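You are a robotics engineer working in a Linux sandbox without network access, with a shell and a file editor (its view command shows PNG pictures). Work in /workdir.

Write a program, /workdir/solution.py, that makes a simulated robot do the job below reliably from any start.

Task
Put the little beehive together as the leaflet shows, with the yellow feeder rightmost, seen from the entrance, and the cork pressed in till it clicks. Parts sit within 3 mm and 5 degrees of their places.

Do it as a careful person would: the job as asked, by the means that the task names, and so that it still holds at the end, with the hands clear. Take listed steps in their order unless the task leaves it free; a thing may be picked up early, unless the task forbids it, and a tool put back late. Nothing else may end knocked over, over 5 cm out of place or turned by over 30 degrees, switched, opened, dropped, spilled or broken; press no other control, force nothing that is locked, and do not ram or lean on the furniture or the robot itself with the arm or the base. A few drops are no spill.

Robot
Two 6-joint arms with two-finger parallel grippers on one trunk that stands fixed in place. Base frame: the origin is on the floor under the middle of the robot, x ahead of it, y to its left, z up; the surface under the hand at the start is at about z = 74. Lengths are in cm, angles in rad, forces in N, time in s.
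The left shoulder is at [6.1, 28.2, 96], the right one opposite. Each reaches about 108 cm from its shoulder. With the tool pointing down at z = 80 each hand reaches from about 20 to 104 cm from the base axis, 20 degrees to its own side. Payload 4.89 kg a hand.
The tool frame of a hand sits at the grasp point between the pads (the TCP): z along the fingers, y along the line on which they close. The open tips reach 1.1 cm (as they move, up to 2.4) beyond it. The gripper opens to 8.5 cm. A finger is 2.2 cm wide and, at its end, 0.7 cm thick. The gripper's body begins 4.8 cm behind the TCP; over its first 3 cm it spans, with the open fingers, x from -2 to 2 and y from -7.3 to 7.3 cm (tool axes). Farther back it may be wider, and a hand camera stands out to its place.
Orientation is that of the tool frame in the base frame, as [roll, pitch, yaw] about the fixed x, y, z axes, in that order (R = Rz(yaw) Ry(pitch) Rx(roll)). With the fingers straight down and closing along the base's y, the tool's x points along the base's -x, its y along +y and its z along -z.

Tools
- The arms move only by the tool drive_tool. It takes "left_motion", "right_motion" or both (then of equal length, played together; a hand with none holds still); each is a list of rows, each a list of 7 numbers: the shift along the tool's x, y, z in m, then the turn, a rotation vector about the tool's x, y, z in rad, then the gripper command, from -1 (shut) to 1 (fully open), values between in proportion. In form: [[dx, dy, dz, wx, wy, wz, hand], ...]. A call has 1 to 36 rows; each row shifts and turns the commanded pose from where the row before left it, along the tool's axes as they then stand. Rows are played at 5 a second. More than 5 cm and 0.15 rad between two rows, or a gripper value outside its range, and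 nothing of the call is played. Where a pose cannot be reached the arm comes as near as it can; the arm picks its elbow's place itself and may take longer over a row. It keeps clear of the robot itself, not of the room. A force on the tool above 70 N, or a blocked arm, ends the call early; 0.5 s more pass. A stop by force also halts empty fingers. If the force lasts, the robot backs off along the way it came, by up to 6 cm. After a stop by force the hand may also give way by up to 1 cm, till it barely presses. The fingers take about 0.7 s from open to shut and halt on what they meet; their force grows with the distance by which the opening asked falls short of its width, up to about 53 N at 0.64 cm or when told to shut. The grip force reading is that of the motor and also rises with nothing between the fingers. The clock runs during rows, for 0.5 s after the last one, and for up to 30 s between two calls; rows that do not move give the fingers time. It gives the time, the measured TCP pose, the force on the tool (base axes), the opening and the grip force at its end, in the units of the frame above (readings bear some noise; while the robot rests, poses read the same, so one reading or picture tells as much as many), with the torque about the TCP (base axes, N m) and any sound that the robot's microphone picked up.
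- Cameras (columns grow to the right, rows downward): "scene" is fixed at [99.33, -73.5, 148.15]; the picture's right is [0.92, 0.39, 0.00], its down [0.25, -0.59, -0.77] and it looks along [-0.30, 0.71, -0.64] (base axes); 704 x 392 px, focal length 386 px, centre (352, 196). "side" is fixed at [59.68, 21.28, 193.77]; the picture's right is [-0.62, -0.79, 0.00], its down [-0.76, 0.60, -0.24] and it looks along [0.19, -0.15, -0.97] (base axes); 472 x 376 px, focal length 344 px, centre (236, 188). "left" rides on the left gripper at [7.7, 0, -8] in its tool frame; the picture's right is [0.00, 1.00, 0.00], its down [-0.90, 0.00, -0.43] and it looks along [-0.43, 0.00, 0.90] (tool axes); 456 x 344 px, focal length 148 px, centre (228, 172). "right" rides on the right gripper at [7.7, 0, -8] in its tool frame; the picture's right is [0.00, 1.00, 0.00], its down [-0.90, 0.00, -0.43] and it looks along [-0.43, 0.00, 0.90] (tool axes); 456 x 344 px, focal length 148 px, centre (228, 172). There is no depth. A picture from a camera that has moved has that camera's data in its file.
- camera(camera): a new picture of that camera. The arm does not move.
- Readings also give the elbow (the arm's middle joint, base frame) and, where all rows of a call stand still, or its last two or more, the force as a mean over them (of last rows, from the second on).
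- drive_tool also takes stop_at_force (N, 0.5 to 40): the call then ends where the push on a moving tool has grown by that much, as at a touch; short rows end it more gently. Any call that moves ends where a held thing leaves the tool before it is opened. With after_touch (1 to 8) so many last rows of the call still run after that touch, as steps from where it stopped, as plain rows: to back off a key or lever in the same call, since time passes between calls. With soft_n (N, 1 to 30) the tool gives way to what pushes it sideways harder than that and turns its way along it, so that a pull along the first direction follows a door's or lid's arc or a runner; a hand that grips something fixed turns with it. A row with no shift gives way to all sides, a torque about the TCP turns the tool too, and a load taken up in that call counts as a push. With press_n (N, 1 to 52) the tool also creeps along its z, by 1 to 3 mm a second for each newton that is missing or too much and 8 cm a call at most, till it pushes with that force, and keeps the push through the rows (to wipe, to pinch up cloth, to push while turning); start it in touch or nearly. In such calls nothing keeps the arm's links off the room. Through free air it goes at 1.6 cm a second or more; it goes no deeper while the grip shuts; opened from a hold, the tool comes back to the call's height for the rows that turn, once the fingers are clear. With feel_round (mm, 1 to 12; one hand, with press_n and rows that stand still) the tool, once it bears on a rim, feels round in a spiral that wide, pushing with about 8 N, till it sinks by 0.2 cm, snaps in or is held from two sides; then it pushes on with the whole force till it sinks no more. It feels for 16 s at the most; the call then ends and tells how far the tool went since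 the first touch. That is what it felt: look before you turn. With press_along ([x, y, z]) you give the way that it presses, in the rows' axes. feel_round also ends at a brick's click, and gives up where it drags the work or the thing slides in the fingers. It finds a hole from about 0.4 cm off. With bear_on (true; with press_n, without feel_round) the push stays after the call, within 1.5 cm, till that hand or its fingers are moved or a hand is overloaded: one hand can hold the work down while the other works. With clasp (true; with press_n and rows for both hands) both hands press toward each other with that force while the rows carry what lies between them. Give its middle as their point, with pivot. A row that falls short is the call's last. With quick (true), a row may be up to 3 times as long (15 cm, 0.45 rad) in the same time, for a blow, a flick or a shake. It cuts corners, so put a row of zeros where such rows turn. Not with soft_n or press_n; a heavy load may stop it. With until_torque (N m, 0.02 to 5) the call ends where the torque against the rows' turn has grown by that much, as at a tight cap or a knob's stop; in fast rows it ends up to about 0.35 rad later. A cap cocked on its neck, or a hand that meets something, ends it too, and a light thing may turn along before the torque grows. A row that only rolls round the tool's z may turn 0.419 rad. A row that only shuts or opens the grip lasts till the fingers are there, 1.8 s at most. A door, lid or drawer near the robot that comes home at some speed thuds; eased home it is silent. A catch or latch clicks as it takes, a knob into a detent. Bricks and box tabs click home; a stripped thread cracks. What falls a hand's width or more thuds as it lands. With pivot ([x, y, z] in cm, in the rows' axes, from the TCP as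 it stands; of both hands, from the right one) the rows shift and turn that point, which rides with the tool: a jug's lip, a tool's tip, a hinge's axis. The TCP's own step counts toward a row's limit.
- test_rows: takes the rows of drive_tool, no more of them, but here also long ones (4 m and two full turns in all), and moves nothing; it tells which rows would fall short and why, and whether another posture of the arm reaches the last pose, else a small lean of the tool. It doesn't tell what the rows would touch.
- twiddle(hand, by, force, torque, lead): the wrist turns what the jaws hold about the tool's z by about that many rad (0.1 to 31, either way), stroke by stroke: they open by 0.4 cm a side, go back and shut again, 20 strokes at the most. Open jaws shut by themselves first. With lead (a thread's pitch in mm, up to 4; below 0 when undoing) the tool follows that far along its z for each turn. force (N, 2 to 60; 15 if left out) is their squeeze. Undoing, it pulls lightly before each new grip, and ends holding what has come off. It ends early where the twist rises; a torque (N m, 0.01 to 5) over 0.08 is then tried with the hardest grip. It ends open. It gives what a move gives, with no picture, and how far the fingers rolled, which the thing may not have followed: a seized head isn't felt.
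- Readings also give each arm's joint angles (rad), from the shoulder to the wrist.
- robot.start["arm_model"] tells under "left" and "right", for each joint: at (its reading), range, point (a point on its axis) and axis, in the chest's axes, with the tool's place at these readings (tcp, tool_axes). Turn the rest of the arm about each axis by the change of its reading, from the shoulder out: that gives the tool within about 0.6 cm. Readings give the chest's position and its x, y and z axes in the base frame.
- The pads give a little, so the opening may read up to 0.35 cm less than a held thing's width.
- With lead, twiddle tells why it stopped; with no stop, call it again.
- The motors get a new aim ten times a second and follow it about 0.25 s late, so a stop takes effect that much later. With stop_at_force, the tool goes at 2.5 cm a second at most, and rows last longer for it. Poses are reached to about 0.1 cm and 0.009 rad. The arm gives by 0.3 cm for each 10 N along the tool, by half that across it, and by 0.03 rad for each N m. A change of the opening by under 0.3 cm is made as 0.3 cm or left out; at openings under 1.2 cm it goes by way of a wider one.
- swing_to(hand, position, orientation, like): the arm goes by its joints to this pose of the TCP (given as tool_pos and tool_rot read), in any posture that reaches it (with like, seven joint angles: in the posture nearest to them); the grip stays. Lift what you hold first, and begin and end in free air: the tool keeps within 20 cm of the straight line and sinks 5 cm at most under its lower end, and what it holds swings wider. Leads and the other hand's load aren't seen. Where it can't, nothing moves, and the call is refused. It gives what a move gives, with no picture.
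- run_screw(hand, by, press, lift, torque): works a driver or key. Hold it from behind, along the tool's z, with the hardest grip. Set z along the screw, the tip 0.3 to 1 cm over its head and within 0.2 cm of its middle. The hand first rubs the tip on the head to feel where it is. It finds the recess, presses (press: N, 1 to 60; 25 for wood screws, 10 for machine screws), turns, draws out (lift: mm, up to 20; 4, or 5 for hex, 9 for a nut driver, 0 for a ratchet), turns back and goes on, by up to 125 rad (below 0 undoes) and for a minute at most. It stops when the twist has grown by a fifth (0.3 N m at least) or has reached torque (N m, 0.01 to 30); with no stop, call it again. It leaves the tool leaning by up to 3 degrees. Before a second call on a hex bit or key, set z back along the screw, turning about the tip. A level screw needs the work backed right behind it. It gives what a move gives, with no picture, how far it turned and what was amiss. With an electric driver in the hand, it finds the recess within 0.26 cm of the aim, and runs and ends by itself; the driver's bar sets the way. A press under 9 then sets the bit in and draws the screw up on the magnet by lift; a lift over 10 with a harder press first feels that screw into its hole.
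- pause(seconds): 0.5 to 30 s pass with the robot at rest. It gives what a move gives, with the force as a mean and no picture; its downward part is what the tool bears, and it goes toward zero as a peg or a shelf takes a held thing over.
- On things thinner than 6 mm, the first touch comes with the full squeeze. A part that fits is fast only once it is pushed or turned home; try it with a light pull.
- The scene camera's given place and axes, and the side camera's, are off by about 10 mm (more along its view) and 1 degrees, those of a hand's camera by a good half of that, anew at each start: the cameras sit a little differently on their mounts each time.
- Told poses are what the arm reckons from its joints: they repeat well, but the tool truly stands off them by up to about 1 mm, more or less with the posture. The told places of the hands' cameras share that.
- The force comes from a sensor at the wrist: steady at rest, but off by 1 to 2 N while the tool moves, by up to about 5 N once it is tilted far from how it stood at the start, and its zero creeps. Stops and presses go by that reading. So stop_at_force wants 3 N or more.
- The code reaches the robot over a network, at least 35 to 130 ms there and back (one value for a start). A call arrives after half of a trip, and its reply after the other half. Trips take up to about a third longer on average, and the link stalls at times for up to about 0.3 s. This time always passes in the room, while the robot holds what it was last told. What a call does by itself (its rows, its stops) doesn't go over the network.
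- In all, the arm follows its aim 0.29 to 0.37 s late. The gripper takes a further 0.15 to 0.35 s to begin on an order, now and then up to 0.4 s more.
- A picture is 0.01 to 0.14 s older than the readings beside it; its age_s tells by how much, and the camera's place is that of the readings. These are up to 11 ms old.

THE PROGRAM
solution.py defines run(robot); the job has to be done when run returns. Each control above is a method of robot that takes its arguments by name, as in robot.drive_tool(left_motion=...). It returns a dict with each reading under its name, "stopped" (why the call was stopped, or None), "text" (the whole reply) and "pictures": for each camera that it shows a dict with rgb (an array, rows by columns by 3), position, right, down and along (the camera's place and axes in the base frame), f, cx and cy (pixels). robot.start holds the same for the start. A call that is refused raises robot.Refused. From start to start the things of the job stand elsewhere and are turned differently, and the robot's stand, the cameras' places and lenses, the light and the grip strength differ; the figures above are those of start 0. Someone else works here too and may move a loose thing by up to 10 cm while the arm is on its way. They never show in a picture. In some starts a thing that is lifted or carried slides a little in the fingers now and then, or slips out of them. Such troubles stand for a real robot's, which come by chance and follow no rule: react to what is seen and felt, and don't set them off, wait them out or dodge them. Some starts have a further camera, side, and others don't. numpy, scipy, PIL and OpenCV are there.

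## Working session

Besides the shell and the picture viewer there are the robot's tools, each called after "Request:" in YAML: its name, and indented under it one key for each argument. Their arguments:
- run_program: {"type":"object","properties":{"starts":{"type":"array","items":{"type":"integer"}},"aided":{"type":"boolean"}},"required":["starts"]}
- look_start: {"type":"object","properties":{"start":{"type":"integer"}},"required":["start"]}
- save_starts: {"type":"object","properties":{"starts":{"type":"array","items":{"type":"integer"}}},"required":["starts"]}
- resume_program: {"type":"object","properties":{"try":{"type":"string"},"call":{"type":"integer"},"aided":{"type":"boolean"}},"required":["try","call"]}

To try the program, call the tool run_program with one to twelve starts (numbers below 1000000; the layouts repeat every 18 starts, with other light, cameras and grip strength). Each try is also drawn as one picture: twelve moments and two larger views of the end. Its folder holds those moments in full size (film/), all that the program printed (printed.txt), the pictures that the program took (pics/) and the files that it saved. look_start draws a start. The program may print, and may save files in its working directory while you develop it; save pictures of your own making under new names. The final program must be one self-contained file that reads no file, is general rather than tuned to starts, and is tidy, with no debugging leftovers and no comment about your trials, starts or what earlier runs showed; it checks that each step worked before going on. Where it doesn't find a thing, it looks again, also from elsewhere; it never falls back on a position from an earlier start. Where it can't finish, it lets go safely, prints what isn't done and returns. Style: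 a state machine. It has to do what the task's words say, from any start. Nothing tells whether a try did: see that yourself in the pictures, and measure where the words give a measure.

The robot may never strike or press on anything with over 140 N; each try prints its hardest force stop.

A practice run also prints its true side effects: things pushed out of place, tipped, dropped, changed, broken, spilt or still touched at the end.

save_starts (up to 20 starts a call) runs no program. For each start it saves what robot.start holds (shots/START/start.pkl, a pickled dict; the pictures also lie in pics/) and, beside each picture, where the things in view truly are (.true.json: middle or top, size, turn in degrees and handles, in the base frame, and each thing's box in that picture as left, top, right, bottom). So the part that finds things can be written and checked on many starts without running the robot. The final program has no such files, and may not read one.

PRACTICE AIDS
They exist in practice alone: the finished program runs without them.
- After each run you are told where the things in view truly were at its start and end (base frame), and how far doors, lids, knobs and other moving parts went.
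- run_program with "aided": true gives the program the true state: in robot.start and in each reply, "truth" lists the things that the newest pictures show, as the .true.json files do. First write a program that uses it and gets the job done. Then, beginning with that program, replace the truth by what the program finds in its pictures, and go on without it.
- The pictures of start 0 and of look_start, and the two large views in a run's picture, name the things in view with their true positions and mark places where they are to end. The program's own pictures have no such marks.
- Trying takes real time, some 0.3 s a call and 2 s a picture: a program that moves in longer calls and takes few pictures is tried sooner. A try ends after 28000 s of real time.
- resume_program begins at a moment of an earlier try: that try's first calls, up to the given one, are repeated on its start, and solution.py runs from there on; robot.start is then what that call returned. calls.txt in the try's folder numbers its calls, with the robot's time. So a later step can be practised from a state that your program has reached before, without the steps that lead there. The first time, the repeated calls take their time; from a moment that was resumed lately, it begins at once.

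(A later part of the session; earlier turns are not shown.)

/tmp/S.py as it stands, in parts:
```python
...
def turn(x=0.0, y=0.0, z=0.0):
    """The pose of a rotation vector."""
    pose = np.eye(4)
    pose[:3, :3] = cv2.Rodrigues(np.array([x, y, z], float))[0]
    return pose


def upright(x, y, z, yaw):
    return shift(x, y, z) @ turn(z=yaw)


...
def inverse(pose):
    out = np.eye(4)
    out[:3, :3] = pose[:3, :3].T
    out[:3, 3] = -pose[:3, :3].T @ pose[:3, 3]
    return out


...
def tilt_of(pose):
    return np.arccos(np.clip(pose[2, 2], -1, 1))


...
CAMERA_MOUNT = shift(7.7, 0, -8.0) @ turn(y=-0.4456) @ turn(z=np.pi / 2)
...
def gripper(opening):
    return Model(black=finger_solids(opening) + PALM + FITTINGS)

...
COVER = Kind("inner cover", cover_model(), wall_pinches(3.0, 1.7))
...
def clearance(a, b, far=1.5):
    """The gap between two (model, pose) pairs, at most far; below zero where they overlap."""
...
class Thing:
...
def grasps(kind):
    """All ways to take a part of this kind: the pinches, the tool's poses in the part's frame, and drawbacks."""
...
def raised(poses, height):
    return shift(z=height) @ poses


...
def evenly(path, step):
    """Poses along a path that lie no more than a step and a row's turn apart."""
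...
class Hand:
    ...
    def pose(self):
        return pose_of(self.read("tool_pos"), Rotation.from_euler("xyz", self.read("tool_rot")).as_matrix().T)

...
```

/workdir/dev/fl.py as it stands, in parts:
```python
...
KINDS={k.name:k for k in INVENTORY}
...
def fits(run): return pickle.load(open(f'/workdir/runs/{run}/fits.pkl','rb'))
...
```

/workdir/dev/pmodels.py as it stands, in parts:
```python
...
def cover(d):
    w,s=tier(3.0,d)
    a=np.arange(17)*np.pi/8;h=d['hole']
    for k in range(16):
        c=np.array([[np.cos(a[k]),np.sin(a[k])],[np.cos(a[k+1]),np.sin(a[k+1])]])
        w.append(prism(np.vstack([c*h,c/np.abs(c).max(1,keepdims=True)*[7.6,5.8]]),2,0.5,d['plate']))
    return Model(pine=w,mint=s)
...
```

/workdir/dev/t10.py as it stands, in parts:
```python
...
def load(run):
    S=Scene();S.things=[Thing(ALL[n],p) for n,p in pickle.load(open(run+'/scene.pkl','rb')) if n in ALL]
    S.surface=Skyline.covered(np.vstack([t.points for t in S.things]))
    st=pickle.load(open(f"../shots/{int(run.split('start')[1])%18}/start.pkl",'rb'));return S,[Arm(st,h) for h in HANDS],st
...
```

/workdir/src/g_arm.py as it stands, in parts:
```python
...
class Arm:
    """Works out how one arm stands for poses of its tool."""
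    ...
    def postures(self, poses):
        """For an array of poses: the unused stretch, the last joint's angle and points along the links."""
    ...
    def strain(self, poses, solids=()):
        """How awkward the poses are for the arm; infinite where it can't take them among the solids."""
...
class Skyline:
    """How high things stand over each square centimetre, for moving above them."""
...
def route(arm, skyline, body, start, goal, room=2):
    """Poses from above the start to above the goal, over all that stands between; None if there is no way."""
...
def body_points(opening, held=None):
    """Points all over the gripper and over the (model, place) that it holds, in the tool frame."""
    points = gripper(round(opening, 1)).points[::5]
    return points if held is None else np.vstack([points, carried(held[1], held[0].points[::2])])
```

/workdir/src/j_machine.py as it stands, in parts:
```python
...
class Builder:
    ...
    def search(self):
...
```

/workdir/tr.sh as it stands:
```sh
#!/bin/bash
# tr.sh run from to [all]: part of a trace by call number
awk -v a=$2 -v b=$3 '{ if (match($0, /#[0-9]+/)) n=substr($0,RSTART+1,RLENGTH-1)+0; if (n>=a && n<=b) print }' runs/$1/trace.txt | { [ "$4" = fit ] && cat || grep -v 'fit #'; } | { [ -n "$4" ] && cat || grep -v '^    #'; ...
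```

Request:
run_program:
  starts: [72,74,83,84,85,86,87,88,89,90,91,92]
  aided: true

```text
start 72: the program ran to its end; ended at 682 s after 417 calls; force stops 0; side effects: none; picture: runs/027_start72/film.png
truly, at the start (base frame, cm): hive floor middle [81.9, 9.7, 75.9], turned -85.0 degrees; entrance block middle [99.5, 5.3, 75.0], turned 68.0 degrees; deep hive box middle [96.0, 53.5, 79.8], turned 87.0 degrees; deep frame middle [68.6, 49.2, 80.5], turned -8.0 degrees; deep frame middle [77.2, 48.0, 80.5], turned -8.0 degrees; deep frame middle [81.4, 47.4, 80.5], turned -8.0 degrees; frame feeder middle [72.9, 48.6, 80.5], turned -8.0 degrees; queen excluder middle [72.3, 30.8, 75.5], turned 0.0 degrees; shallow hive box middle [94.8, -31.6, 78.2], turned 112.0 degrees; shallow frame middle [67.0, -32.8, 78.9], turned 12.0 degrees; shallow frame middle [71.2, -31.9, 78.9], turned 12.0 degrees; shallow frame middle [75.5, -31.0, 78.9], turned 12.0 degrees; shallow frame middle [95.6, -13.3, 77.3], turned 45.0 degrees; inner cover middle [93.3, 28.4, 75.5], turned -2.0 degrees; hive roof middle [72.4, -13.3, 76.7], turned 5.0 degrees; cork bung middle [89.0, -3.9, 75.1], turned 4.0 degrees
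truly, at the end (base frame, cm): hive floor middle [81.9, 9.8, 75.9], turned -85.0 degrees; entrance block middle [77.1, 9.4, 76.2], turned 95.0 degrees; deep hive box middle [83.5, 10.0, 83.0], turned 95.0 degrees; deep frame middle [82.9, 15.3, 83.1], turned -85.0 degrees; deep frame middle [83.3, 11.8, 83.1], turned -85.0 degrees; deep frame middle [83.6, 8.3, 83.1], turned -85.0 degrees; frame feeder middle [83.9, 4.8, 83.1], turned -85.0 degrees; queen excluder middle [83.4, 10.1, 89.8], turned -85.0 degrees; shallow hive box middle [83.4, 10.1, 94.9], turned 95.0 degrees; shallow frame middle [83.0, 15.4, 95.0], turned 95.0 degrees; shallow frame middle [83.1, 11.9, 95.0], turned 95.0 degrees; shallow frame middle [83.6, 8.5, 95.0], turned 95.0 degrees; shallow frame middle [83.9, 5.0, 95.0], turned 95.0 degrees; inner cover middle [83.5, 10.2, 100.1], turned 95.0 degrees; hive roof middle [83.5, 10.1, 103.7], turned 95.0 degrees; cork bung middle [83.5, 10.2, 99.9], turned 7.0 degrees
The hive is built.
calls 417 real 649

start 74: the program ran to its end; ended at 308 s after 172 calls; force stops 0; side effects: none; picture: runs/027_start74/film.png
truly, at the start (base frame, cm): hive floor middle [80.5, 5.4, 75.9], turned 84.0 degrees; entrance block middle [63.2, -0.9, 75.0], turned -89.0 degrees; deep hive box middle [101.1, 49.0, 79.8], turned 103.0 degrees; deep frame middle [70.6, 43.7, 80.5], turned -20.0 degrees; deep frame middle [78.7, 40.8, 80.5], turned -20.0 degrees; deep frame middle [82.7, 39.3, 80.5], turned -20.0 degrees; frame feeder middle [74.6, 42.2, 80.5], turned -20.0 degrees; queen excluder middle [73.3, 24.0, 75.5], turned 0.0 degrees; shallow hive box middle [97.1, -35.0, 78.2], turned -151.0 degrees; shallow frame middle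 [68.1, -31.9, 78.9], turned -10.0 degrees; shallow frame middle [72.4, -32.6, 78.9], turned -10.0 degrees; shallow frame middle [76.6, -33.4, 78.9], turned -10.0 degrees; shallow frame middle [93.2, -16.9, 77.3], turned 144.0 degrees; inner cover middle [105.0, 18.4, 75.5], turned 2.0 degrees; hive roof middle [72.7, -14.8, 76.7], turned 3.0 degrees; cork bung middle [65.0, 12.0, 75.1], turned 175.0 degrees
truly, at the end (base frame, cm): hive floor middle [80.5, 5.4, 75.9], turned 84.0 degrees; entrance block middle [85.5, 4.9, 76.2], turned -96.0 degrees; deep hive box middle [79.1, 5.6, 83.0], turned 84.0 degrees; deep frame middle [78.6, 0.3, 83.1], turned -96.0 degrees; deep frame middle [79.0, 3.9, 83.1], turned -95.0 degrees; deep frame middle [79.2, 7.5, 83.1], turned -96.0 degrees; frame feeder middle [79.5, 10.9, 83.1], turned -96.0 degrees; queen excluder middle [73.3, 24.0, 75.5], turned 0.0 degrees; shallow hive box middle [97.1, -35.0, 78.2], turned -151.0 degrees; shallow frame middle [68.1, -31.9, 78.9], turned -10.0 degrees; shallow frame middle [72.4, -32.6, 78.9], turned -10.0 degrees; shallow frame middle [76.6, -33.4, 78.9], turned -10.0 degrees; shallow frame middle [93.2, -16.9, 77.3], turned 144.0 degrees; inner cover middle [105.0, 18.4, 75.5], turned 2.0 degrees; hive roof middle [72.7, -14.8, 76.7], turned 3.0 degrees; cork bung middle [65.0, 12.0, 75.1], turned 175.0 degrees
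#161 seat TROUBLE Trouble('the feeder left the fingers')
#170 found feeder [79.6 10.5 83.1] up [0.08 0.01 1.  ] err [ 0.06 -0.39 -0.02] yaw 0.2 tilt 4.7/0
Not done (no grasp and no way were found for the next part): feeder, queen excluder, shallow box, shallow frame, shallow frame, shallow frame, shallow frame, inner cover, cork, roof
calls 172 real 362

start 83: the program ran to its end; ended at 1146 s after 598 calls; force stops 0; side effects: none; picture: runs/027_start83/film.png
truly, at the start (base frame, cm): hive floor middle [83.5, 10.0, 75.9], turned -90.0 degrees; entrance block middle [69.7, 16.6, 75.0], turned 122.0 degrees; deep hive box middle [95.3, 52.5, 79.8], turned 10.0 degrees; deep frame middle [67.0, 48.3, 80.5], turned -6.0 degrees; deep frame middle [75.5, 47.4, 80.5], turned -6.0 degrees; deep frame middle [79.8, 47.0, 80.5], turned -6.0 degrees; frame feeder middle [71.3, 47.9, 80.5], turned -6.0 degrees; queen excluder middle [72.9, 30.9, 75.5], turned -2.0 degrees; shallow hive box middle [96.1, -30.3, 78.2], turned 125.0 degrees; shallow frame middle [67.4, -25.2, 78.9], turned 3.0 degrees; shallow frame middle [62.4, -23.4, 77.3], turned 3.0 degrees; shallow frame middle [74.7, -36.4, 77.3], turned -108.0 degrees; shallow frame middle [96.7, 2.8, 77.3], turned 9.0 degrees; inner cover middle [98.6, 30.6, 75.5], turned -161.0 degrees; hive roof middle [77.2, -8.6, 76.7], turned 2.0 degrees; cork bung middle [66.8, 4.2, 75.1], turned 27.0 degrees
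truly, at the end (base frame, cm): hive floor middle [83.5, 10.1, 75.9], turned -90.0 degrees; entrance block middle [78.6, 10.1, 76.2], turned 90.0 degrees; deep hive box middle [85.1, 10.0, 83.0], turned -90.0 degrees; deep frame middle [85.1, 8.4, 83.1], turned -90.0 degrees; deep frame middle [85.2, 15.3, 83.1], turned -90.0 degrees; deep frame middle [85.1, 11.9, 83.1], turned -90.0 degrees; frame feeder middle [85.1, 4.9, 83.1], turned -90.0 degrees; queen excluder middle [85.0, 10.0, 89.8], turned -90.0 degrees; shallow hive box middle [85.1, 10.0, 94.9], turned 90.0 degrees; shallow frame middle [85.2, 15.3, 95.0], turned 90.0 degrees; shallow frame middle [85.0, 11.8, 95.0], turned 90.0 degrees; shallow frame middle [85.1, 8.2, 95.0], turned -90.0 degrees; shallow frame middle [85.1, 4.8, 95.0], turned 90.0 degrees; inner cover middle [85.1, 10.0, 100.1], turned -90.0 degrees; hive roof middle [85.2, 10.1, 103.7], turned -89.0 degrees; cork bung middle [85.1, 10.0, 99.9], turned 27.0 degrees
#40 found shallow frame [ 62.7 -23.5  77.3] up [ 0.05 -0.    1.  ] err [ 0.26 -0.14  0.03] yaw 0.0 tilt 2.7/0
#267 grasp TROUBLE Trouble('the shallow frame left the fingers')
#280 found shallow frame [ 69.  -24.5  77.2] up [0.   0.02 1.  ] err [ 1.62  0.71 -1.72] yaw 0.9 tilt 1.3/0
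#323 found shallow frame [ 62.5 -22.   77.3] up [ 0.03 -0.    1.  ] err [ 0.03 -0.14 -0.01] yaw -0.3 tilt 1.6/0
#331 grasp TROUBLE Trouble('the shallow frame left the fingers')
#347 found shallow frame [ 64.6 -32.1  79.3] up [-0.01 -0.98  0.18] err [ 0.16 -0.11 -0.04] yaw -1.3 tilt 79.8/80
#347 turn shallow frame to [70. 26. 74.] up [0. 0. 1.] cost 5
#430 carry TROUBLE Trouble('the shallow frame left the fingers')
#443 found shallow frame [99.7 -5.7 74.9] up [ 1.   -0.01 -0.05] err [ 0.37 -0.09  0.04] yaw 1.6 tilt 93.0/89
#443 drag shallow frame to [ 94. -10.  75.] up [ 1.  -0.  -0.1] cost -1
#459 found shallow frame [ 97.6 -10.4  74.8] up [ 1.   -0.01  0.05] err [ 0.13 -0.16 -0.08] yaw 1.5 tilt 87.2/89
#459 turn shallow frame to [71. 27. 79.] up [0.  1.  0.2] cost 7
#477 turn shallow frame to [68. 22. 74.] up [0. 0. 1.] cost 4
The hive is built.
calls 598 real 1073

start 84: the program ran to its end; ended at 102 s after 44 calls; force stops 0; side effects: none; picture: runs/027_start84/film.png
truly, at the start (base frame, cm): hive floor middle [83.5, 10.0, 75.9], turned -90.0 degrees; entrance block middle [66.6, 3.0, 75.0], turned -8.0 degrees; deep hive box middle [100.3, 56.1, 79.8], turned -31.0 degrees; deep frame middle [66.8, 48.6, 80.5], turned 19.0 degrees; deep frame middle [74.9, 51.4, 80.5], turned 19.0 degrees; deep frame middle [79.0, 52.7, 80.5], turned 19.0 degrees; frame feeder middle [70.8, 50.0, 80.5], turned 19.0 degrees; queen excluder middle [73.3, 29.4, 75.5], turned -1.0 degrees; shallow hive box middle [98.5, -33.8, 78.2], turned -177.0 degrees; shallow frame middle [91.0, -10.8, 77.3], turned -92.0 degrees; shallow frame middle [75.5, -31.4, 78.9], turned 16.0 degrees; shallow frame middle [61.8, -25.1, 77.3], turned 177.0 degrees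; shallow frame middle [83.7, -29.0, 78.9], turned 16.0 degrees; inner cover middle [93.6, 31.4, 75.5], turned 85.0 degrees; hive roof middle [73.3, -9.3, 76.7], turned 0.0 degrees; cork bung middle [96.3, 8.0, 75.1], turned -69.0 degrees
truly, at the end (base frame, cm): hive floor middle [83.5, 10.0, 75.9], turned -90.0 degrees; entrance block middle [78.6, 8.8, 76.3], turned 32.0 degrees; deep hive box middle [100.3, 56.1, 79.8], turned -31.0 degrees; deep frame middle [66.8, 48.6, 80.5], turned 19.0 degrees; deep frame middle [74.9, 51.4, 80.5], turned 19.0 degrees; deep frame middle [79.0, 52.7, 80.5], turned 19.0 degrees; frame feeder middle [70.8, 50.0, 80.5], turned 19.0 degrees; queen excluder middle [73.3, 29.4, 75.5], turned -1.0 degrees; shallow hive box middle [98.5, -33.8, 78.2], turned -177.0 degrees; shallow frame middle [91.0, -10.8, 77.3], turned -92.0 degrees; shallow frame middle [75.5, -31.4, 78.9], turned 16.0 degrees; shallow frame middle [61.8, -25.1, 77.3], turned 177.0 degrees; shallow frame middle [83.7, -29.0, 78.9], turned 16.0 degrees; inner cover middle [93.6, 31.4, 75.5], turned 85.0 degrees; hive roof middle [73.3, -9.3, 76.7], turned 0.0 degrees; cork bung middle [96.3, 8.0, 75.1], turned -69.0 degrees
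#33 carry TROUBLE Trouble('the entrance block left the fingers')
#42 found entrance block [78.5  8.7 76.2] up [ 0.17 -0.99  0.01] err [-0.08 -0.05 -0.05] yaw -9.9 tilt 89.5/90
Not done (no grasp and no way were found for the next part): entrance block, deep box, deep frame, deep frame, deep frame, feeder, queen excluder, shallow box, shallow frame, shallow frame, shallow frame, shallow frame, inner cover, cork, roof
calls 44 real 234

start 85: the program ran to its end; ended at 665 s after 427 calls; force stops 0; side effects: none; picture: runs/027_start85/film.png
truly, at the start (base frame, cm): hive floor middle [83.0, 5.8, 75.9], turned -94.0 degrees; entrance block middle [67.3, 2.4, 75.0], turned 64.0 degrees; deep hive box middle [101.7, 36.1, 79.8], turned -89.0 degrees; deep frame middle [65.7, 43.9, 80.5], turned -10.0 degrees; deep frame middle [74.2, 42.4, 80.5], turned -10.0 degrees; deep frame middle [78.4, 41.6, 80.5], turned -10.0 degrees; frame feeder middle [69.9, 43.1, 80.5], turned -10.0 degrees; queen excluder middle [72.8, 24.7, 75.5], turned 0.0 degrees; shallow hive box middle [97.0, -18.0, 78.2], turned -120.0 degrees; shallow frame middle [93.1, -40.1, 77.3], turned 81.0 degrees; shallow frame middle [68.9, -32.3, 78.9], turned 0.0 degrees; shallow frame middle [73.2, -32.3, 78.9], turned 0.0 degrees; shallow frame middle [85.1, -33.8, 77.3], turned -106.0 degrees; inner cover middle [105.3, 16.5, 75.5], turned -10.0 degrees; hive roof middle [74.2, -15.4, 76.7], turned -7.0 degrees; cork bung middle [66.9, 10.3, 75.1], turned 73.0 degrees
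truly, at the end (base frame, cm): hive floor middle [81.5, 4.0, 75.9], turned 90.0 degrees; entrance block middle [86.3, 3.9, 76.2], turned 90.0 degrees; deep hive box middle [80.0, 3.9, 83.0], turned -90.0 degrees; deep frame middle [80.0, -1.4, 83.1], turned -90.0 degrees; deep frame middle [80.1, 2.0, 83.1], turned -90.0 degrees; deep frame middle [80.0, 5.6, 83.1], turned -90.0 degrees; frame feeder middle [80.1, 9.0, 83.1], turned -90.0 degrees; queen excluder middle [80.0, 3.8, 89.8], turned -90.0 degrees; shallow hive box middle [80.0, 3.8, 94.9], turned -90.0 degrees; shallow frame middle [79.9, 2.1, 95.0], turned 90.0 degrees; shallow frame middle [79.9, 9.1, 95.0], turned -90.0 degrees; shallow frame middle [80.0, 5.6, 95.0], turned 90.0 degrees; shallow frame middle [80.0, -1.5, 95.0], turned -90.0 degrees; inner cover middle [80.1, 3.9, 100.1], turned -90.0 degrees; hive roof middle [80.2, 3.8, 103.7], turned -90.0 degrees; cork bung middle [80.1, 3.9, 99.9], turned 75.0 degrees
The hive is built.
calls 427 real 772

start 86: the program ran to its end; ended at 832 s after 491 calls; force stops 1, the hardest at 146 N; side effects: none; picture: runs/027_start86/film.png
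truly, at the start (base frame, cm): hive floor middle [83.5, 0.0, 75.9], turned -90.0 degrees; entrance block middle [64.4, -5.2, 75.0], turned 108.0 degrees; deep hive box middle [98.6, 23.9, 79.8], turned -10.0 degrees; deep frame middle [71.0, 35.0, 80.5], turned 7.0 degrees; deep frame middle [79.6, 36.1, 80.5], turned 7.0 degrees; deep frame middle [83.8, 36.6, 80.5], turned 7.0 degrees; frame feeder middle [75.3, 35.5, 80.5], turned 7.0 degrees; queen excluder middle [76.2, 18.7, 75.5], turned 2.0 degrees; shallow hive box middle [100.0, -20.7, 78.2], turned 86.0 degrees; shallow frame middle [68.4, -35.5, 78.9], turned -14.0 degrees; shallow frame middle [62.3, -34.3, 77.3], turned -174.0 degrees; shallow frame middle [84.4, -46.2, 77.3], turned 6.0 degrees; shallow frame middle [95.9, -43.1, 77.3], turned 108.0 degrees; inner cover middle [100.5, 1.2, 75.5], turned -90.0 degrees; hive roof middle [73.6, -18.5, 76.7], turned 1.0 degrees; cork bung middle [69.1, 5.7, 75.1], turned 31.0 degrees
truly, at the end (base frame, cm): hive floor middle [76.5, 0.0, 75.9], turned -90.0 degrees; entrance block middle [71.6, -0.1, 76.2], turned 90.0 degrees; deep hive box middle [78.0, -0.1, 83.0], turned -90.0 degrees; deep frame middle [78.1, -1.8, 83.1], turned 90.0 degrees; deep frame middle [78.0, 1.7, 83.1], turned -90.0 degrees; deep frame middle [78.0, 5.2, 83.1], turned -90.0 degrees; frame feeder middle [78.1, -5.4, 83.1], turned 90.0 degrees; queen excluder middle [77.9, -0.2, 89.8], turned 90.0 degrees; shallow hive box middle [77.9, -0.3, 94.9], turned 90.0 degrees; shallow frame middle [77.8, -2.0, 95.0], turned -90.0 degrees; shallow frame middle [77.9, 1.4, 95.0], turned -90.0 degrees; shallow frame middle [77.8, -5.5, 95.0], turned -90.0 degrees; shallow frame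 middle [77.9, 4.9, 95.0], turned 90.0 degrees; inner cover middle [77.9, -0.3, 100.1], turned -90.0 degrees; hive roof middle [78.0, -0.2, 103.7], turned -90.0 degrees; cork bung middle [77.9, -0.3, 99.9], turned 31.0 degrees
#194 grasp TROUBLE Trouble('the feeder left the fingers')
#203 found feeder [75.4 35.4 80.6] up [-0.03 -0.01  1.  ] err [-0.01  0.01  0.08] yaw -0.4 tilt 1.6/0
#399 grasp TROUBLE Trouble('the inner cover left the fingers')
#409 found inner cover [100.6   1.2  75.5] up [-0. -0.  1.] err [0.1  0.01 0.02] yaw -0.6 tilt 0.2/0
#410 approach TROUBLE Trouble('stopped in row 34 (left hand): the force on the tool passed its limit at 146 N (the readings are from after the stop); the commanded pose is 
The hive is built.
calls 491 real 887

start 87: the program ran to its end; ended at 714 s after 451 calls; force stops 0; side effects: none; picture: runs/027_start87/film.png
truly, at the start (base frame, cm): hive floor middle [86.9, -0.2, 75.9], turned -169.0 degrees; entrance block middle [73.0, 5.8, 75.0], turned 61.0 degrees; deep hive box middle [107.6, 41.9, 79.8], turned 30.0 degrees; deep frame middle [68.3, 38.7, 80.5], turned -19.0 degrees; deep frame middle [76.4, 35.9, 80.5], turned -19.0 degrees; deep frame middle [80.5, 34.6, 80.5], turned -19.0 degrees; frame feeder middle [72.4, 37.3, 80.5], turned -19.0 degrees; queen excluder middle [72.0, 18.4, 75.5], turned -1.0 degrees; shallow hive box middle [94.1, -45.5, 78.2], turned 104.0 degrees; shallow frame middle [66.9, -36.5, 78.9], turned 0.0 degrees; shallow frame middle [74.2, -46.5, 77.3], turned 107.0 degrees; shallow frame middle [99.0, -20.8, 77.3], turned 121.0 degrees; shallow frame middle [79.8, -36.5, 78.9], turned 0.0 degrees; inner cover middle [96.3, 19.6, 75.5], turned 8.0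 degrees; hive roof middle [74.5, -19.5, 76.7], turned 0.0 degrees; cork bung middle [65.7, -0.1, 75.1], turned -93.0 degrees
truly, at the end (base frame, cm): hive floor middle [77.5, 0.0, 75.9], turned 89.0 degrees; entrance block middle [82.4, 0.0, 76.2], turned -91.0 degrees; deep hive box middle [76.0, -0.1, 83.0], turned 89.0 degrees; deep frame middle [76.0, -5.4, 83.1], turned -91.0 degrees; deep frame middle [76.1, -1.9, 83.1], turned -91.0 degrees; deep frame middle [76.1, 1.5, 83.1], turned -91.0 degrees; frame feeder middle [76.1, 5.0, 83.1], turned -91.0 degrees; queen excluder middle [76.1, -0.1, 89.8], turned -90.0 degrees; shallow hive box middle [76.1, -0.1, 94.9], turned 89.0 degrees; shallow frame middle [76.1, -5.4, 95.0], turned 89.0 degrees; shallow frame middle [76.2, 1.6, 95.0], turned 89.0 degrees; shallow frame middle [76.1, 5.1, 95.0], turned 89.0 degrees; shallow frame middle [76.0, -1.9, 95.0], turned 89.0 degrees; inner cover middle [76.1, -0.1, 100.1], turned -91.0 degrees; hive roof middle [76.1, -0.1, 103.7], turned -90.0 degrees; cork bung middle [76.1, -0.1, 99.9], turned -93.0 degrees
The hive is built.
calls 451 real 930

start 88: the program ran to its end; ended at 736 s after 442 calls; force stops 0; side effects: none; picture: runs/027_start88/film.png
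truly, at the start (base frame, cm): hive floor middle [87.0, -4.2, 75.9], turned -91.0 degrees; entrance block middle [70.0, -7.3, 75.0], turned 17.0 degrees; deep hive box middle [99.2, 31.6, 79.8], turned 171.0 degrees; deep frame middle [66.4, 34.8, 80.5], turned -14.0 degrees; deep frame middle [74.8, 32.8, 80.5], turned -14.0 degrees; deep frame middle [79.0, 31.8, 80.5], turned -14.0 degrees; frame feeder middle [70.6, 33.8, 80.5], turned -14.0 degrees; queen excluder middle [72.7, 14.4, 75.5], turned 8.0 degrees; shallow hive box middle [96.0, -50.6, 78.2], turned -102.0 degrees; shallow frame middle [66.3, -47.6, 78.9], turned 9.0 degrees; shallow frame middle [70.5, -46.9, 78.9], turned 9.0 degrees; shallow frame middle [96.1, -23.4, 77.3], turned -178.0 degrees; shallow frame middle [79.0, -45.5, 78.9], turned 9.0 degrees; inner cover middle [94.0, 14.0, 75.5], turned 0.0 degrees; hive roof middle [76.8, -25.0, 76.7], turned 5.0 degrees; cork bung middle [70.0, -2.2, 75.1], turned 109.0 degrees
truly, at the end (base frame, cm): hive floor middle [81.4, -6.0, 75.9], turned 90.0 degrees; entrance block middle [86.3, -6.0, 76.2], turned 90.0 degrees; deep hive box middle [79.8, -6.1, 83.0], turned 90.0 degrees; deep frame middle [79.9, -11.3, 83.1], turned -90.0 degrees; deep frame middle [79.9, -7.9, 83.1], turned -90.0 degrees; deep frame middle [79.8, -4.4, 83.1], turned -90.0 degrees; frame feeder middle [79.9, -0.9, 83.1], turned -89.0 degrees; queen excluder middle [79.7, -6.2, 89.8], turned -90.0 degrees; shallow hive box middle [79.7, -6.3, 94.9], turned -90.0 degrees; shallow frame middle [79.7, -8.1, 95.0], turned 90.0 degrees; shallow frame middle [79.6, -4.6, 95.0], turned 90.0 degrees; shallow frame middle [79.6, -1.1, 95.0], turned -90.0 degrees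; shallow frame middle [79.7, -11.6, 95.0], turned 90.0 degrees; inner cover middle [79.8, -6.4, 100.1], turned -90.0 degrees; hive roof middle [79.8, -6.4, 103.7], turned -90.0 degrees; cork bung middle [79.8, -6.4, 99.9], turned 111.0 degrees
The hive is built.
calls 442 real 816

start 89: the program ran to its end; ended at 672 s after 443 calls; force stops 0; side effects: none; picture: runs/027_start89/film.png
truly, at the start (base frame, cm): hive floor middle [82.4, -0.4, 75.9], turned -88.0 degrees; entrance block middle [97.9, 6.5, 75.0], turned 64.0 degrees; deep hive box middle [93.7, 41.9, 79.8], turned 19.0 degrees; deep frame middle [65.4, 35.2, 80.5], turned 3.0 degrees; deep frame middle [73.9, 35.7, 80.5], turned 3.0 degrees; deep frame middle [78.2, 36.0, 80.5], turned 3.0 degrees; frame feeder middle [69.7, 35.5, 80.5], turned 3.0 degrees; queen excluder middle [73.0, 19.6, 75.5], turned 3.0 degrees; shallow hive box middle [97.9, -24.5, 78.2], turned -85.0 degrees; shallow frame middle [66.4, -35.4, 78.9], turned -2.0 degrees; shallow frame middle [70.7, -35.6, 78.9], turned -2.0 degrees; shallow frame middle [74.9, -35.8, 78.9], turned -2.0 degrees; shallow frame middle [87.9, -41.7, 77.3], turned 133.0 degrees; inner cover middle [107.3, 19.2, 75.5], turned 4.0 degrees; hive roof middle [77.2, -19.7, 76.7], turned 1.0 degrees; cork bung middle [68.5, -6.2, 75.1], turned -128.0 degrees
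truly, at the end (base frame, cm): hive floor middle [74.0, 1.6, 75.9], turned 180.0 degrees; entrance block middle [74.1, 6.4, 76.2], turned 0.0 degrees; deep hive box middle [74.1, 0.1, 83.0], turned 0.0 degrees; deep frame middle [79.4, 0.1, 83.1], turned 0.0 degrees; deep frame middle [72.3, 0.2, 83.1], turned -1.0 degrees; deep frame middle [75.8, 0.1, 83.1], turned 0.0 degrees; frame feeder middle [68.9, 0.1, 83.1], turned 0.0 degrees; queen excluder middle [74.0, 0.0, 89.8], turned -1.0 degrees; shallow hive box middle [73.9, 0.0, 94.9], turned -1.0 degrees; shallow frame middle [75.6, 0.0, 95.0], turned 0.0 degrees; shallow frame middle [68.6, 0.1, 95.0], turned -1.0 degrees; shallow frame middle [72.1, -0.1, 95.0], turned -1.0 degrees; shallow frame middle [79.1, -0.1, 95.0], turned 180.0 degrees; inner cover middle [73.9, 0.0, 100.1], turned -1.0 degrees; hive roof middle [73.9, 0.0, 103.7], turned -1.0 degrees; cork bung middle [73.9, 0.0, 99.9], turned -106.0 degrees
The hive is built.
calls 443 real 764

start 90: the program ran to its end; ended at 680 s after 407 calls; force stops 0; side effects: none; picture: runs/027_start90/film.png
truly, at the start (base frame, cm): hive floor middle [81.9, 9.7, 75.9], turned -85.0 degrees; entrance block middle [99.5, 5.3, 75.0], turned 68.0 degrees; deep hive box middle [96.0, 53.5, 79.8], turned 87.0 degrees; deep frame middle [68.6, 49.2, 80.5], turned -8.0 degrees; deep frame middle [77.2, 48.0, 80.5], turned -8.0 degrees; deep frame middle [81.4, 47.4, 80.5], turned -8.0 degrees; frame feeder middle [72.9, 48.6, 80.5], turned -8.0 degrees; queen excluder middle [72.3, 30.8, 75.5], turned 0.0 degrees; shallow hive box middle [94.8, -31.6, 78.2], turned 112.0 degrees; shallow frame middle [67.0, -32.8, 78.9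], turned 12.0 degrees; shallow frame middle [71.2, -31.9, 78.9], turned 12.0 degrees; shallow frame middle [75.5, -31.0, 78.9], turned 12.0 degrees; shallow frame middle [95.6, -13.3, 77.3], turned 45.0 degrees; inner cover middle [93.3, 28.4, 75.5], turned -2.0 degrees; hive roof middle [72.4, -13.3, 76.7], turned 5.0 degrees; cork bung middle [89.0, -3.9, 75.1], turned 4.0 degrees
truly, at the end (base frame, cm): hive floor middle [81.9, 9.7, 75.9], turned -85.0 degrees; entrance block middle [77.1, 9.3, 76.2], turned 95.0 degrees; deep hive box middle [83.4, 9.9, 83.0], turned 95.0 degrees; deep frame middle [83.6, 8.2, 83.1], turned -85.0 degrees; deep frame middle [82.9, 15.2, 83.1], turned -85.0 degrees; deep frame middle [83.2, 11.7, 83.1], turned -85.0 degrees; frame feeder middle [83.9, 4.7, 83.1], turned -84.0 degrees; queen excluder middle [83.3, 9.9, 89.8], turned -85.0 degrees; shallow hive box middle [83.2, 9.9, 94.9], turned 96.0 degrees; shallow frame middle [82.7, 15.1, 95.0], turned 96.0 degrees; shallow frame middle [83.1, 11.7, 95.0], turned 96.0 degrees; shallow frame middle [83.4, 8.2, 95.0], turned 96.0 degrees; shallow frame middle [83.7, 4.7, 95.0], turned 96.0 degrees; inner cover middle [83.1, 10.0, 100.1], turned 96.0 degrees; hive roof middle [83.2, 9.9, 103.7], turned 96.0 degrees; cork bung middle [83.1, 10.0, 99.9], turned 9.0 degrees
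The hive is built.
calls 407 real 630

start 91: the program ran to its end; ended at 739 s after 439 calls; force stops 0; side effects: none; picture: runs/027_start91/film.png
truly, at the start (base frame, cm): hive floor middle [84.3, -0.5, 75.9], turned -93.0 degrees; entrance block middle [64.3, -1.4, 75.0], turned -119.0 degrees; deep hive box middle [99.0, 42.8, 79.8], turned -18.0 degrees; deep frame middle [66.4, 41.4, 80.5], turned -8.0 degrees; deep frame middle [74.9, 40.2, 80.5], turned -8.0 degrees; deep frame middle [79.2, 39.6, 80.5], turned -8.0 degrees; frame feeder middle [70.7, 40.8, 80.5], turned -8.0 degrees; queen excluder middle [74.0, 23.7, 75.5], turned -5.0 degrees; shallow hive box middle [96.4, -43.1, 78.2], turned -94.0 degrees; shallow frame middle [64.2, -41.7, 77.3], turned -5.0 degrees; shallow frame middle [92.1, -19.7, 77.3], turned 28.0 degrees; shallow frame middle [77.1, -40.2, 78.9], turned -12.0 degrees; shallow frame middle [101.3, -9.7, 77.3], turned 168.0 degrees; inner cover middle [96.5, 21.6, 75.5], turned 28.0 degrees; hive roof middle [74.0, -20.8, 76.7], turned 3.0 degrees; cork bung middle [66.5, 12.5, 75.1], turned 102.0 degrees
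truly, at the end (base frame, cm): hive floor middle [77.5, 0.4, 75.9], turned 105.0 degrees; entrance block middle [82.1, 1.7, 76.2], turned -75.0 degrees; deep hive box middle [75.9, 0.1, 83.0], turned -75.0 degrees; deep frame middle [75.4, 1.8, 83.1], turned -75.0 degrees; deep frame middle [77.3, -5.0, 83.1], turned -75.0 degrees; deep frame middle [76.4, -1.6, 83.1], turned -75.0 degrees; frame feeder middle [74.5, 5.2, 83.1], turned -75.0 degrees; queen excluder middle [75.8, 0.2, 89.8], turned -75.0 degrees; shallow hive box middle [75.7, 0.2, 94.9], turned -75.0 degrees; shallow frame middle [75.2, 1.8, 95.0], turned -75.0 degrees; shallow frame middle [77.1, -4.8, 95.0], turned 105.0 degrees; shallow frame middle [76.3, -1.5, 95.0], turned -75.0 degrees; shallow frame middle [74.3, 5.2, 95.0], turned 105.0 degrees; inner cover middle [75.8, 0.2, 100.1], turned -75.0 degrees; hive roof middle [75.8, 0.2, 103.7], turned -75.0 degrees; cork bung middle [75.8, 0.2, 99.9], turned 95.0 degrees
The hive is built.
calls 439 real 793

start 92: the program ran to its end; ended at 651 s after 409 calls; force stops 0; side effects: none; picture: runs/027_start92/film.png
truly, at the start (base frame, cm): hive floor middle [80.5, 5.4, 75.9], turned 84.0 degrees; entrance block middle [63.2, -0.9, 75.0], turned -89.0 degrees; deep hive box middle [101.1, 49.0, 79.8], turned 103.0 degrees; deep frame middle [70.6, 43.7, 80.5], turned -20.0 degrees; deep frame middle [78.7, 40.8, 80.5], turned -20.0 degrees; deep frame middle [82.7, 39.3, 80.5], turned -20.0 degrees; frame feeder middle [74.6, 42.2, 80.5], turned -20.0 degrees; queen excluder middle [73.3, 24.0, 75.5], turned 0.0 degrees; shallow hive box middle [97.1, -35.0, 78.2], turned -151.0 degrees; shallow frame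 middle [68.1, -31.9, 78.9], turned -10.0 degrees; shallow frame middle [72.4, -32.6, 78.9], turned -10.0 degrees; shallow frame middle [76.6, -33.4, 78.9], turned -10.0 degrees; shallow frame middle [93.2, -16.9, 77.3], turned 144.0 degrees; inner cover middle [105.0, 18.4, 75.5], turned 2.0 degrees; hive roof middle [72.7, -14.8, 76.7], turned 3.0 degrees; cork bung middle [65.0, 12.0, 75.1], turned 175.0 degrees
truly, at the end (base frame, cm): hive floor middle [80.5, 5.4, 75.9], turned 84.0 degrees; entrance block middle [85.3, 4.8, 76.2], turned -96.0 degrees; deep hive box middle [79.0, 5.5, 83.0], turned 84.0 degrees; deep frame middle [78.5, 0.2, 83.1], turned -96.0 degrees; deep frame middle [78.9, 3.7, 83.1], turned -96.0 degrees; deep frame middle [79.3, 7.2, 83.1], turned -96.0 degrees; frame feeder middle [79.6, 10.7, 83.1], turned -96.0 degrees; queen excluder middle [79.0, 5.4, 89.8], turned -96.0 degrees; shallow hive box middle [78.9, 5.4, 94.9], turned -96.0 degrees; shallow frame middle [78.7, 3.6, 95.0], turned -96.0 degrees; shallow frame middle [79.5, 10.5, 95.0], turned -96.0 degrees; shallow frame middle [79.1, 7.0, 95.0], turned -96.0 degrees; shallow frame middle [78.3, 0.1, 95.0], turned 84.0 degrees; inner cover middle [79.0, 5.4, 100.1], turned 84.0 degrees; hive roof middle [79.0, 5.3, 103.7], turned -96.0 degrees; cork bung middle [79.0, 5.4, 100.0], turned 169.0 degrees
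The hive is built.
calls 409 real 646
```

```bash
cd /workdir; ./tr.sh 027_start86 392 416 all; grep -n "passed its limit" runs/*/trace.txt | cut -c1-400; ls runs/027_start86/pics | grep -E "^(39|40|41)" | grep png
```

```text
 #392 t634 r rows 14 [55.97, -46.2, 108.15] w 2.16 F [-0.6, -0.2, 1.2] T [0.05, -0.08, 0.02]
 #393 t640 l rows 26 [94.25, 5.92, 81.56] w 3.01 F [0.9, 0.5, -0.9] T [-0.14, 0.11, -0.08]
 locate inner cover True err [0.1 0.04 0.07] yaw -0.1 tilt 0.1/0
GRASP #394 real 722
 #395 t642 l rows 2 [94.2, 6.01, 81.6] w 3.01 F [1.1, 1.1, -0.6] T [-0.19, 0.12, -0.09]
 #396 t644 l rows 9 sf4 [94.2, 6.03, 78.11] w 3.01 F [1.2, 1.3, -0.6] T [-0.2, 0.15, -0.11]
 locate inner cover True err [0.11 0.03 0.06] yaw -0.0 tilt 0.1/0
 locate inner cover True err [0.1 0.03 0.06] yaw -0.1 tilt 0.1/0
 #398 t646 l rows 2 [94.2, 6.02, 78.17] w 1.2 F [1.9, -0.4, 0.8] T [-0.05, 0.2, -0.17]
 #399 t648 l rows 6 sf14 [94.16, 6.03, 80.02] w 0.0 F [2.1, 0.7, -1.1] T [-0.17, 0.25, -0.17]  the held thing left the tool; the commanded pose is now the measured one
 TROUBLE Trouble('the inner cover left the fingers')
RECOVER #399 real 728
 #400 t650 l rows 2 [94.16, 6.02, 80.03] w 3.01 F [1.5, 0.6, -1.3] T [-0.18, 0.18, -0.14]
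SEARCH #400 real 729
 #401 t654 l rows 16 [85.92, 11.65, 103.74] w 3.01 F [1.6, -0.1, -0.8] T [-0.05, 0.18, -0.15]
 #402 t656 l rows 7 [85.92, 11.64, 114.84] w 3.01 F [1.2, 0.8, -0.9] T [-0.15, 0.14, -0.13]
 #403 t660 l rows 19 [65.07, -14.82, 94.97] w 3.01 F [0.3, 0.2, -0.2] T [-0.04, 0.05, -0.01]
 #404 t662 l rows 2 [65.07, -14.83, 94.96] w 8.48 F [0.4, 0.0, 0.2] T [-0.01, 0.06, 0.0]
 #406 t665 l rows 9 [65.51, 1.21, 91.74] w 8.48 F [0.6, -0.6, 0.9] T [0.08, 0.13, 0.02]
 #408 t670 l rows 23 [98.54, 3.28, 88.57] w 8.48 F [1.9, -0.6, -0.2] T [0.06, 0.21, -0.08]
 station [100.54 1.2 74. ]
 FOUND inner cover [100.6 1.2 74.02 -0.14 -0.1 89.42] err [0.1 0.01 0.02] yaw -0.6 tilt 0.2/0
CHOOSE #409 real 751
== inner cover at [100.6 1.2 74.02 -0.14 -0.1 89.42] left lean 30 cant 0 pinch [3.5 6.4 1.3] w1.2 open 3.0/3.0 cost 3.7 -> hive [78.26 0.03 98.6 0.09 -0.24 90.22] attempt
APPROACH #409 real 751
 #410 t690 l rows 35 [91.11, 7.37, 95.95] w 8.48 F [1.5, 1.3, -0.6] T [-0.22, 0.16, -0.12] stops so far: 1, the hardest at 146 N  the force on the tool passed its limit a
 TROUBLE Trouble(' the force on the tool passed its limit at 146 N (the readings are from after the stop); the commanded pose is now the measured one')
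RECOVER #410 real 761
 #411 t693 l rows 15 sf14 [90.88, 7.4, 101.04] w 8.48 F [1.6, 0.5, -1.4] T [-0.16, 0.2, -0.13] left hand out of reach, approached as far as the arm can: row 13 (row 13: j
CHOOSE #411 real 763
== inner cover at [100.6 1.2 74.02 -0.14 -0.1 89.42] left lean 40 cant 0 pinch [0. 6.4 1.3] w1.2 open 3.0/3.0 cost 3.8 -> hive [78.26 0.03 98.6 0.09 -0.24 90.22] attempt 
APPROACH #411 real 763
 #412 t696 l rows 12 [94.3, 6.01, 80.98] w 8.48 F [0.8, 1.0, -0.7] T [-0.17, 0.08, -0.06] stops so far: 1, the hardest at 146 N
 #413 t697 l rows 3 [94.16, 2.84, 80.95] w 8.48 F [1.6, 1.0, -0.8] T [-0.19, 0.16, -0.18] stops so far: 1, the hardest at 146 N
 #414 t699 l rows 2 [94.16, 2.85, 80.95] w 3.04 F [1.6, 0.9, -0.8] T [-0.18, 0.15, -0.17] stops so far: 1, the hardest at 146 N
 locate inner cover True err [0.13 0.07 0.04] yaw -0.6 tilt 0.1/0
GRASP #415 real 768
 #416 t700 l rows 2 [94.24, 2.91, 80.96] w 3.04 F [1.7, 0.5, -0.8] T [-0.14, 0.17, -0.17] stops so far: 1, the hardest at 146 N
runs/011_start3/trace.txt:1141:    #439 t789 l rows 2  [74.56, 16.3, 82.4] w 3.0 F [-4.1, -0.6, 9.4] T [-0.18, -0.37, -0.1] stops so far: 1, the hardest at 73 N stopped in row 2 (left hand): the force on the tool passed its limit at 73 N (the readings are from after the stop); the commanded pose is now the measured one
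runs/011_start3/trace.txt:1142:  TROUBLE Trouble('stopped in row 2 (left hand): the force on the tool passed its limit at 73 N (the readings are from after the stop); the commanded pose is now the measured one')
runs/011_start3/trace.txt:1149:    #441 t793 l rows 2  [74.6, 16.27, 82.4] w 3.0 F [-4.4, -0.3, 9.2] T [-0.26, -0.41, -0.11] stops so far: 2, the hardest at 76 N stopped in row 2 (left hand): the force on the tool passed its limit at 76 N (the readings are from after the stop); the commanded pose is now the measured one
runs/011_start3/trace.txt:1150:  TROUBLE Trouble('stopped in row 2 (left hand): the force on the tool passed its limit at 76 N (the readings are from after the stop); the commanded pose is now the measured one')
runs/011_start3/trace.txt:1157:    #443 t796 l rows 2  [74.64, 16.3, 82.4] w 3.0 F [-3.7, 0.2, 9.6] T [-0.32, -0.34, -0.08] stops so far: 3, the hardest at 76 N stopped in row 2 (left hand): the force on the tool passed its limit at 75 N (the readings are from after the stop); the commanded pose is now the measured one
runs/011_start3/trace.txt:1158:  TROUBLE Trouble('stopped in row 2 (left hand): the force on the tool passed its limit at 75 N (the readings are from after the stop); the commanded pose is now the measured one')
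runs/011_start3/trace.txt:1165:    #445 t800 l rows 2  [74.57, 16.32, 82.39] w 3.0 F [-3.8, -0.1, 9.0] T [-0.26, -0.33, -0.11] stops so far: 4, the hardest at 76 N stopped in row 2 (left hand): the force on the tool passed its limit at 76 N (the readings are from after the stop); the commanded pose is now the measured one
runs/011_start3/trace.txt:1166:  TROUBLE Trouble('stopped in row 2 (left hand): the force on the tool passed its limit at 76 N (the readings are from after the stop); the commanded pose is now the measured one')
runs/025_start67/trace.txt:281:    #115 t221 r rows 17  [92.43, -15.05, 89.67] w 8.52 F [-4.7, -1.8, -1.5] T [0.24, -0.27, 0.18] stops so far: 1, the hardest at 84 N stopped in row 9 (right hand): the force on the tool passed its limit at 84 N (the readings are from after the stop); the commanded pose is now the measured one
runs/027_start86/trace.txt:969:    #410 t690 l rows 35  [91.11, 7.37, 95.95] w 8.48 F [1.5, 1.3, -0.6] T [-0.22, 0.16, -0.12] stops so far: 1, the hardest at 146 N stopped in row 34 (left hand): the force on the tool passed its limit at 146 N (the readings are from after the stop); the commanded pose is now the measured one
runs/027_start86/trace.txt:970:  TROUBLE Trouble('stopped in row 34 (left hand): the force on the tool passed its limit at 146 N (the readings are from after the stop); the commanded pose is now the measured one')
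391_right.png
394_right.png
397_right.png
400_right.png
403_right.png
407_right.png
409_right.png
411_right.png
414_right.png
417_right.png
419_right.png
```

```bash
cd /workdir/dev && export OMP_NUM_THREADS=1 OPENBLAS_NUM_THREADS=1 && sed -n '969,973p' ../runs/027_start86/trace.txt | cut -c1-420; cat > l4.py <<'E'
from fl import *
run='027_start86'
f=[f for f in fits(run) if f['n']==409]; f=f[0] if f else None
Sr=pickle.load(open(f'/workdir/runs/{run}/search.pkl','rb'))[-1]
v=Sr['views'][-1]; start=v[1]@inverse(v[4])@inverse(CAMERA_MOUNT); print(start)
things=[Thing(KINDS[n],p) for n,p in Sr['things']]; cover=Thing(COVER,upright(100.6,1.2,74.02,np.radians(89.42))); things.append(cover)
st=pickle.load(open(f'/workdir/shots/{86%18}/start.pkl','rb')); arm=Arm(st,'left'); sk=Skyline(things)
pin,places,_=grasps(COVER)
for k,(p,g) in enumerate(zip(pin,places)):
    if np.allclose(p.tips[:3,3],[3.5,6.4,1.3]) and abs(np.degrees(tilt_of(g@turn(y=np.pi)))-30)<1:
        goal=raised(cover.pose@g,3)
        if abs(goal[1,3]-6)<0.3:
            way=route(arm,sk,body_points(8.5),start,goal) or route(arm,sk,body_points(8.5),start,goal,room=1)
            print('grasp',k,goal[:3,3],arm.strain(goal[None]),way is not None)
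            if way:
                path=np.array(evenly([start]+way,3.5)); s,r,L=arm.postures(path)
                for i,(T,a,b) in enumerate(zip(path,s,r)):
                    gap=min(clearance((gripper(8.5),T),t.solid,6) for t in things)
                    print(i,T[:3,3],'z',T[:3,2],f'slack {a:.1f} roll {b:.2f} gap {gap:.1f}')
E
python3 l4.py
```

```text
    #410 t690 l rows 35  [91.11, 7.37, 95.95] w 8.48 F [1.5, 1.3, -0.6] T [-0.22, 0.16, -0.12] stops so far: 1, the hardest at 146 N stopped in row 34 (left hand): the force on the tool passed its limit at 146 N (the readings are from after the stop); the commanded pose is now the measured one
  TROUBLE Trouble('stopped in row 34 (left hand): the force on the tool passed its limit at 146 N (the readings are from after the stop); the commanded pose is now the measured one')
RECOVER #410 real 761
    #411 t693 l rows 15 {'stop_at_force': 14} [90.88, 7.4, 101.04] w 8.48 F [1.6, 0.5, -1.4] T [-0.16, 0.2, -0.13] left hand out of reach, approached as far as the arm can: row 13 (row 13: joint 3 at its end (1 is at the shoulder); short by 0.5 cm and 0.0 rad) stops so far: 1, the hardest at 146 N
CHOOSE #411 real 763
[[-0.55  0.75  0.38 98.61]
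 [ 0.62  0.66 -0.42  3.31]
 [-0.57  0.   -0.83 88.53]
 [ 0.    0.    0.    1.  ]]
grasp 244 [94.25  6.01 81.02] [2.01] True
0 [97.21  3.91 91.67] z [ 0.38 -0.42 -0.83] slack 4.1 roll -0.58 gap 1.5
1 [95.8   4.51 94.8 ] z [ 0.38 -0.42 -0.83] slack 5.1 roll -0.59 gap 1.4
2 [94.4   5.11 97.94] z [ 0.38 -0.42 -0.83] slack 6.0 roll -0.59 gap 1.2
3 [ 92.18   6.05 100.33] z [ 0.38 -0.42 -0.83] slack 7.8 roll -0.60 gap 1.8
4 [ 89.58   7.16 102.38] z [ 0.38 -0.42 -0.83] slack 9.9 roll -0.61 gap 1.3
5 [ 86.44   8.5  102.6 ] z [ 0.38 -0.42 -0.83] slack 13.1 roll -0.62 gap 0.9
6 [ 83.24   9.85 102.6 ] z [ 0.38 -0.39 -0.84] slack 16.3 roll -0.58 gap 1.1
7 [ 80.07  11.2  102.6 ] z [ 0.39 -0.31 -0.87] slack 18.9 roll -0.47 gap 0.9
8 [ 76.89  12.54 102.6 ] z [ 0.38 -0.24 -0.89] slack 21.1 roll -0.36 gap 0.8
9 [ 75.28  13.24 102.6 ] z [ 0.36 -0.17 -0.92] slack 21.6 roll -0.24 gap 0.9
10 [ 75.13  13.32 102.6 ] z [ 0.33 -0.11 -0.94] slack 20.3 roll -0.12 gap 1.0
11 [ 74.98  13.41 102.6 ] z [ 0.29 -0.06 -0.95] slack 19.0 roll 0.01 gap 1.1
12 [ 74.82  13.49 102.6 ] z [ 0.24 -0.02 -0.97] slack 17.6 roll 0.13 gap 1.2
13 [ 74.67  13.58 102.6 ] z [ 0.19  0.01 -0.98] slack 16.2 roll 0.25 gap 1.2
14 [ 74.52  13.66 102.6 ] z [ 0.14  0.02 -0.99] slack 14.8 roll 0.37 gap 1.2
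15 [ 74.37  13.75 102.6 ] z [ 0.08  0.02 -1.  ] slack 13.6 roll 0.48 gap 1.2
16 [ 74.22  13.84 102.6 ] z [ 0.03  0.01 -1.  ] slack 12.5 roll 0.59 gap 1.2
17 [ 74.07  13.92 102.6 ] z [-0.02 -0.01 -1.  ] slack 11.6 roll 0.70 gap 1.3
18 [ 73.92  14.01 102.6 ] z [-0.07 -0.05 -1.  ] slack 11.1 roll 0.80 gap 1.4
19 [ 73.76  14.09 102.6 ] z [-0.1  -0.09 -0.99] slack 10.8 roll 0.90 gap 1.4
20 [ 73.61  14.18 102.6 ] z [-0.13 -0.14 -0.98] slack 10.8 roll 0.99 gap 1.6
21 [ 73.46  14.26 102.6 ] z [-0.14 -0.2  -0.97] slack 11.2 roll 1.08 gap 1.7
22 [ 73.31  14.35 102.6 ] z [-0.14 -0.26 -0.96] slack 11.9 roll 1.18 gap 1.8
23 [ 73.16  14.43 102.6 ] z [-0.13 -0.32 -0.94] slack 12.9 roll 1.27 gap 2.0
24 [ 75.62  13.45 102.6 ] z [-0.1  -0.39 -0.92] slack 11.8 roll 1.38 gap 1.3
25 [ 78.5   12.29 102.6 ] z [-0.06 -0.44 -0.89] slack 10.6 roll 1.50 gap 1.2
26 [ 81.38  11.14 102.6 ] z [-0.01 -0.5  -0.87] slack 9.6 roll 1.63 gap 1.0
27 [ 84.59   9.85 102.6 ] z [-0.01 -0.5  -0.87] slack 6.5 roll 1.66 gap 0.9
28 [ 87.83   8.56 102.6 ] z [-0.01 -0.5  -0.87] slack 3.3 roll 1.67 gap 0.8
29 [ 90.24   7.6  101.5 ] z [-0.01 -0.5  -0.87] slack 1.2 roll 1.68 gap 0.6
30 [90.91  7.33 98.08] z [-0.01 -0.5  -0.87] slack 1.5 roll 1.68 gap 0.1
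31 [91.58  7.07 94.67] z [-0.01 -0.5  -0.87] slack 1.7 roll 1.68 gap -0.5
32 [92.24  6.8  91.26] z [-0.01 -0.5  -0.87] slack 1.8 roll 1.69 gap -0.4
33 [92.91  6.54 87.85] z [-0.01 -0.5  -0.87] slack 1.6 roll 1.69 gap 0.1
34 [93.58  6.27 84.43] z [-0.01 -0.5  -0.87] slack 1.4 roll 1.69 gap 0.5
35 [94.25  6.01 81.02] z [-0.01 -0.5  -0.87] slack 1.0 roll 1.69 gap 0.7
grasp 261 [94.25  6.01 81.02] [2.02] True
0 [97.88  3.76 87.28] z [ 0.32 -0.46 -0.83] slack 3.0 roll -0.72 gap 2.0
1 [97.16  4.21 86.03] z [ 0.25 -0.48 -0.84] slack 2.8 roll -0.86 gap 2.0
2 [96.43  4.66 84.78] z [ 0.19 -0.5  -0.85] slack 2.5 roll -1.00 gap 2.1
3 [95.7   5.11 83.52] z [ 0.12 -0.51 -0.85] slack 2.1 roll -1.15 gap 1.6
4 [94.98  5.56 82.27] z [ 0.06 -0.51 -0.86] slack 1.6 roll -1.30 gap 0.9
5 [94.25  6.01 81.02] z [-0.01 -0.5  -0.87] slack 1.0 roll -1.45 gap 0.7
```

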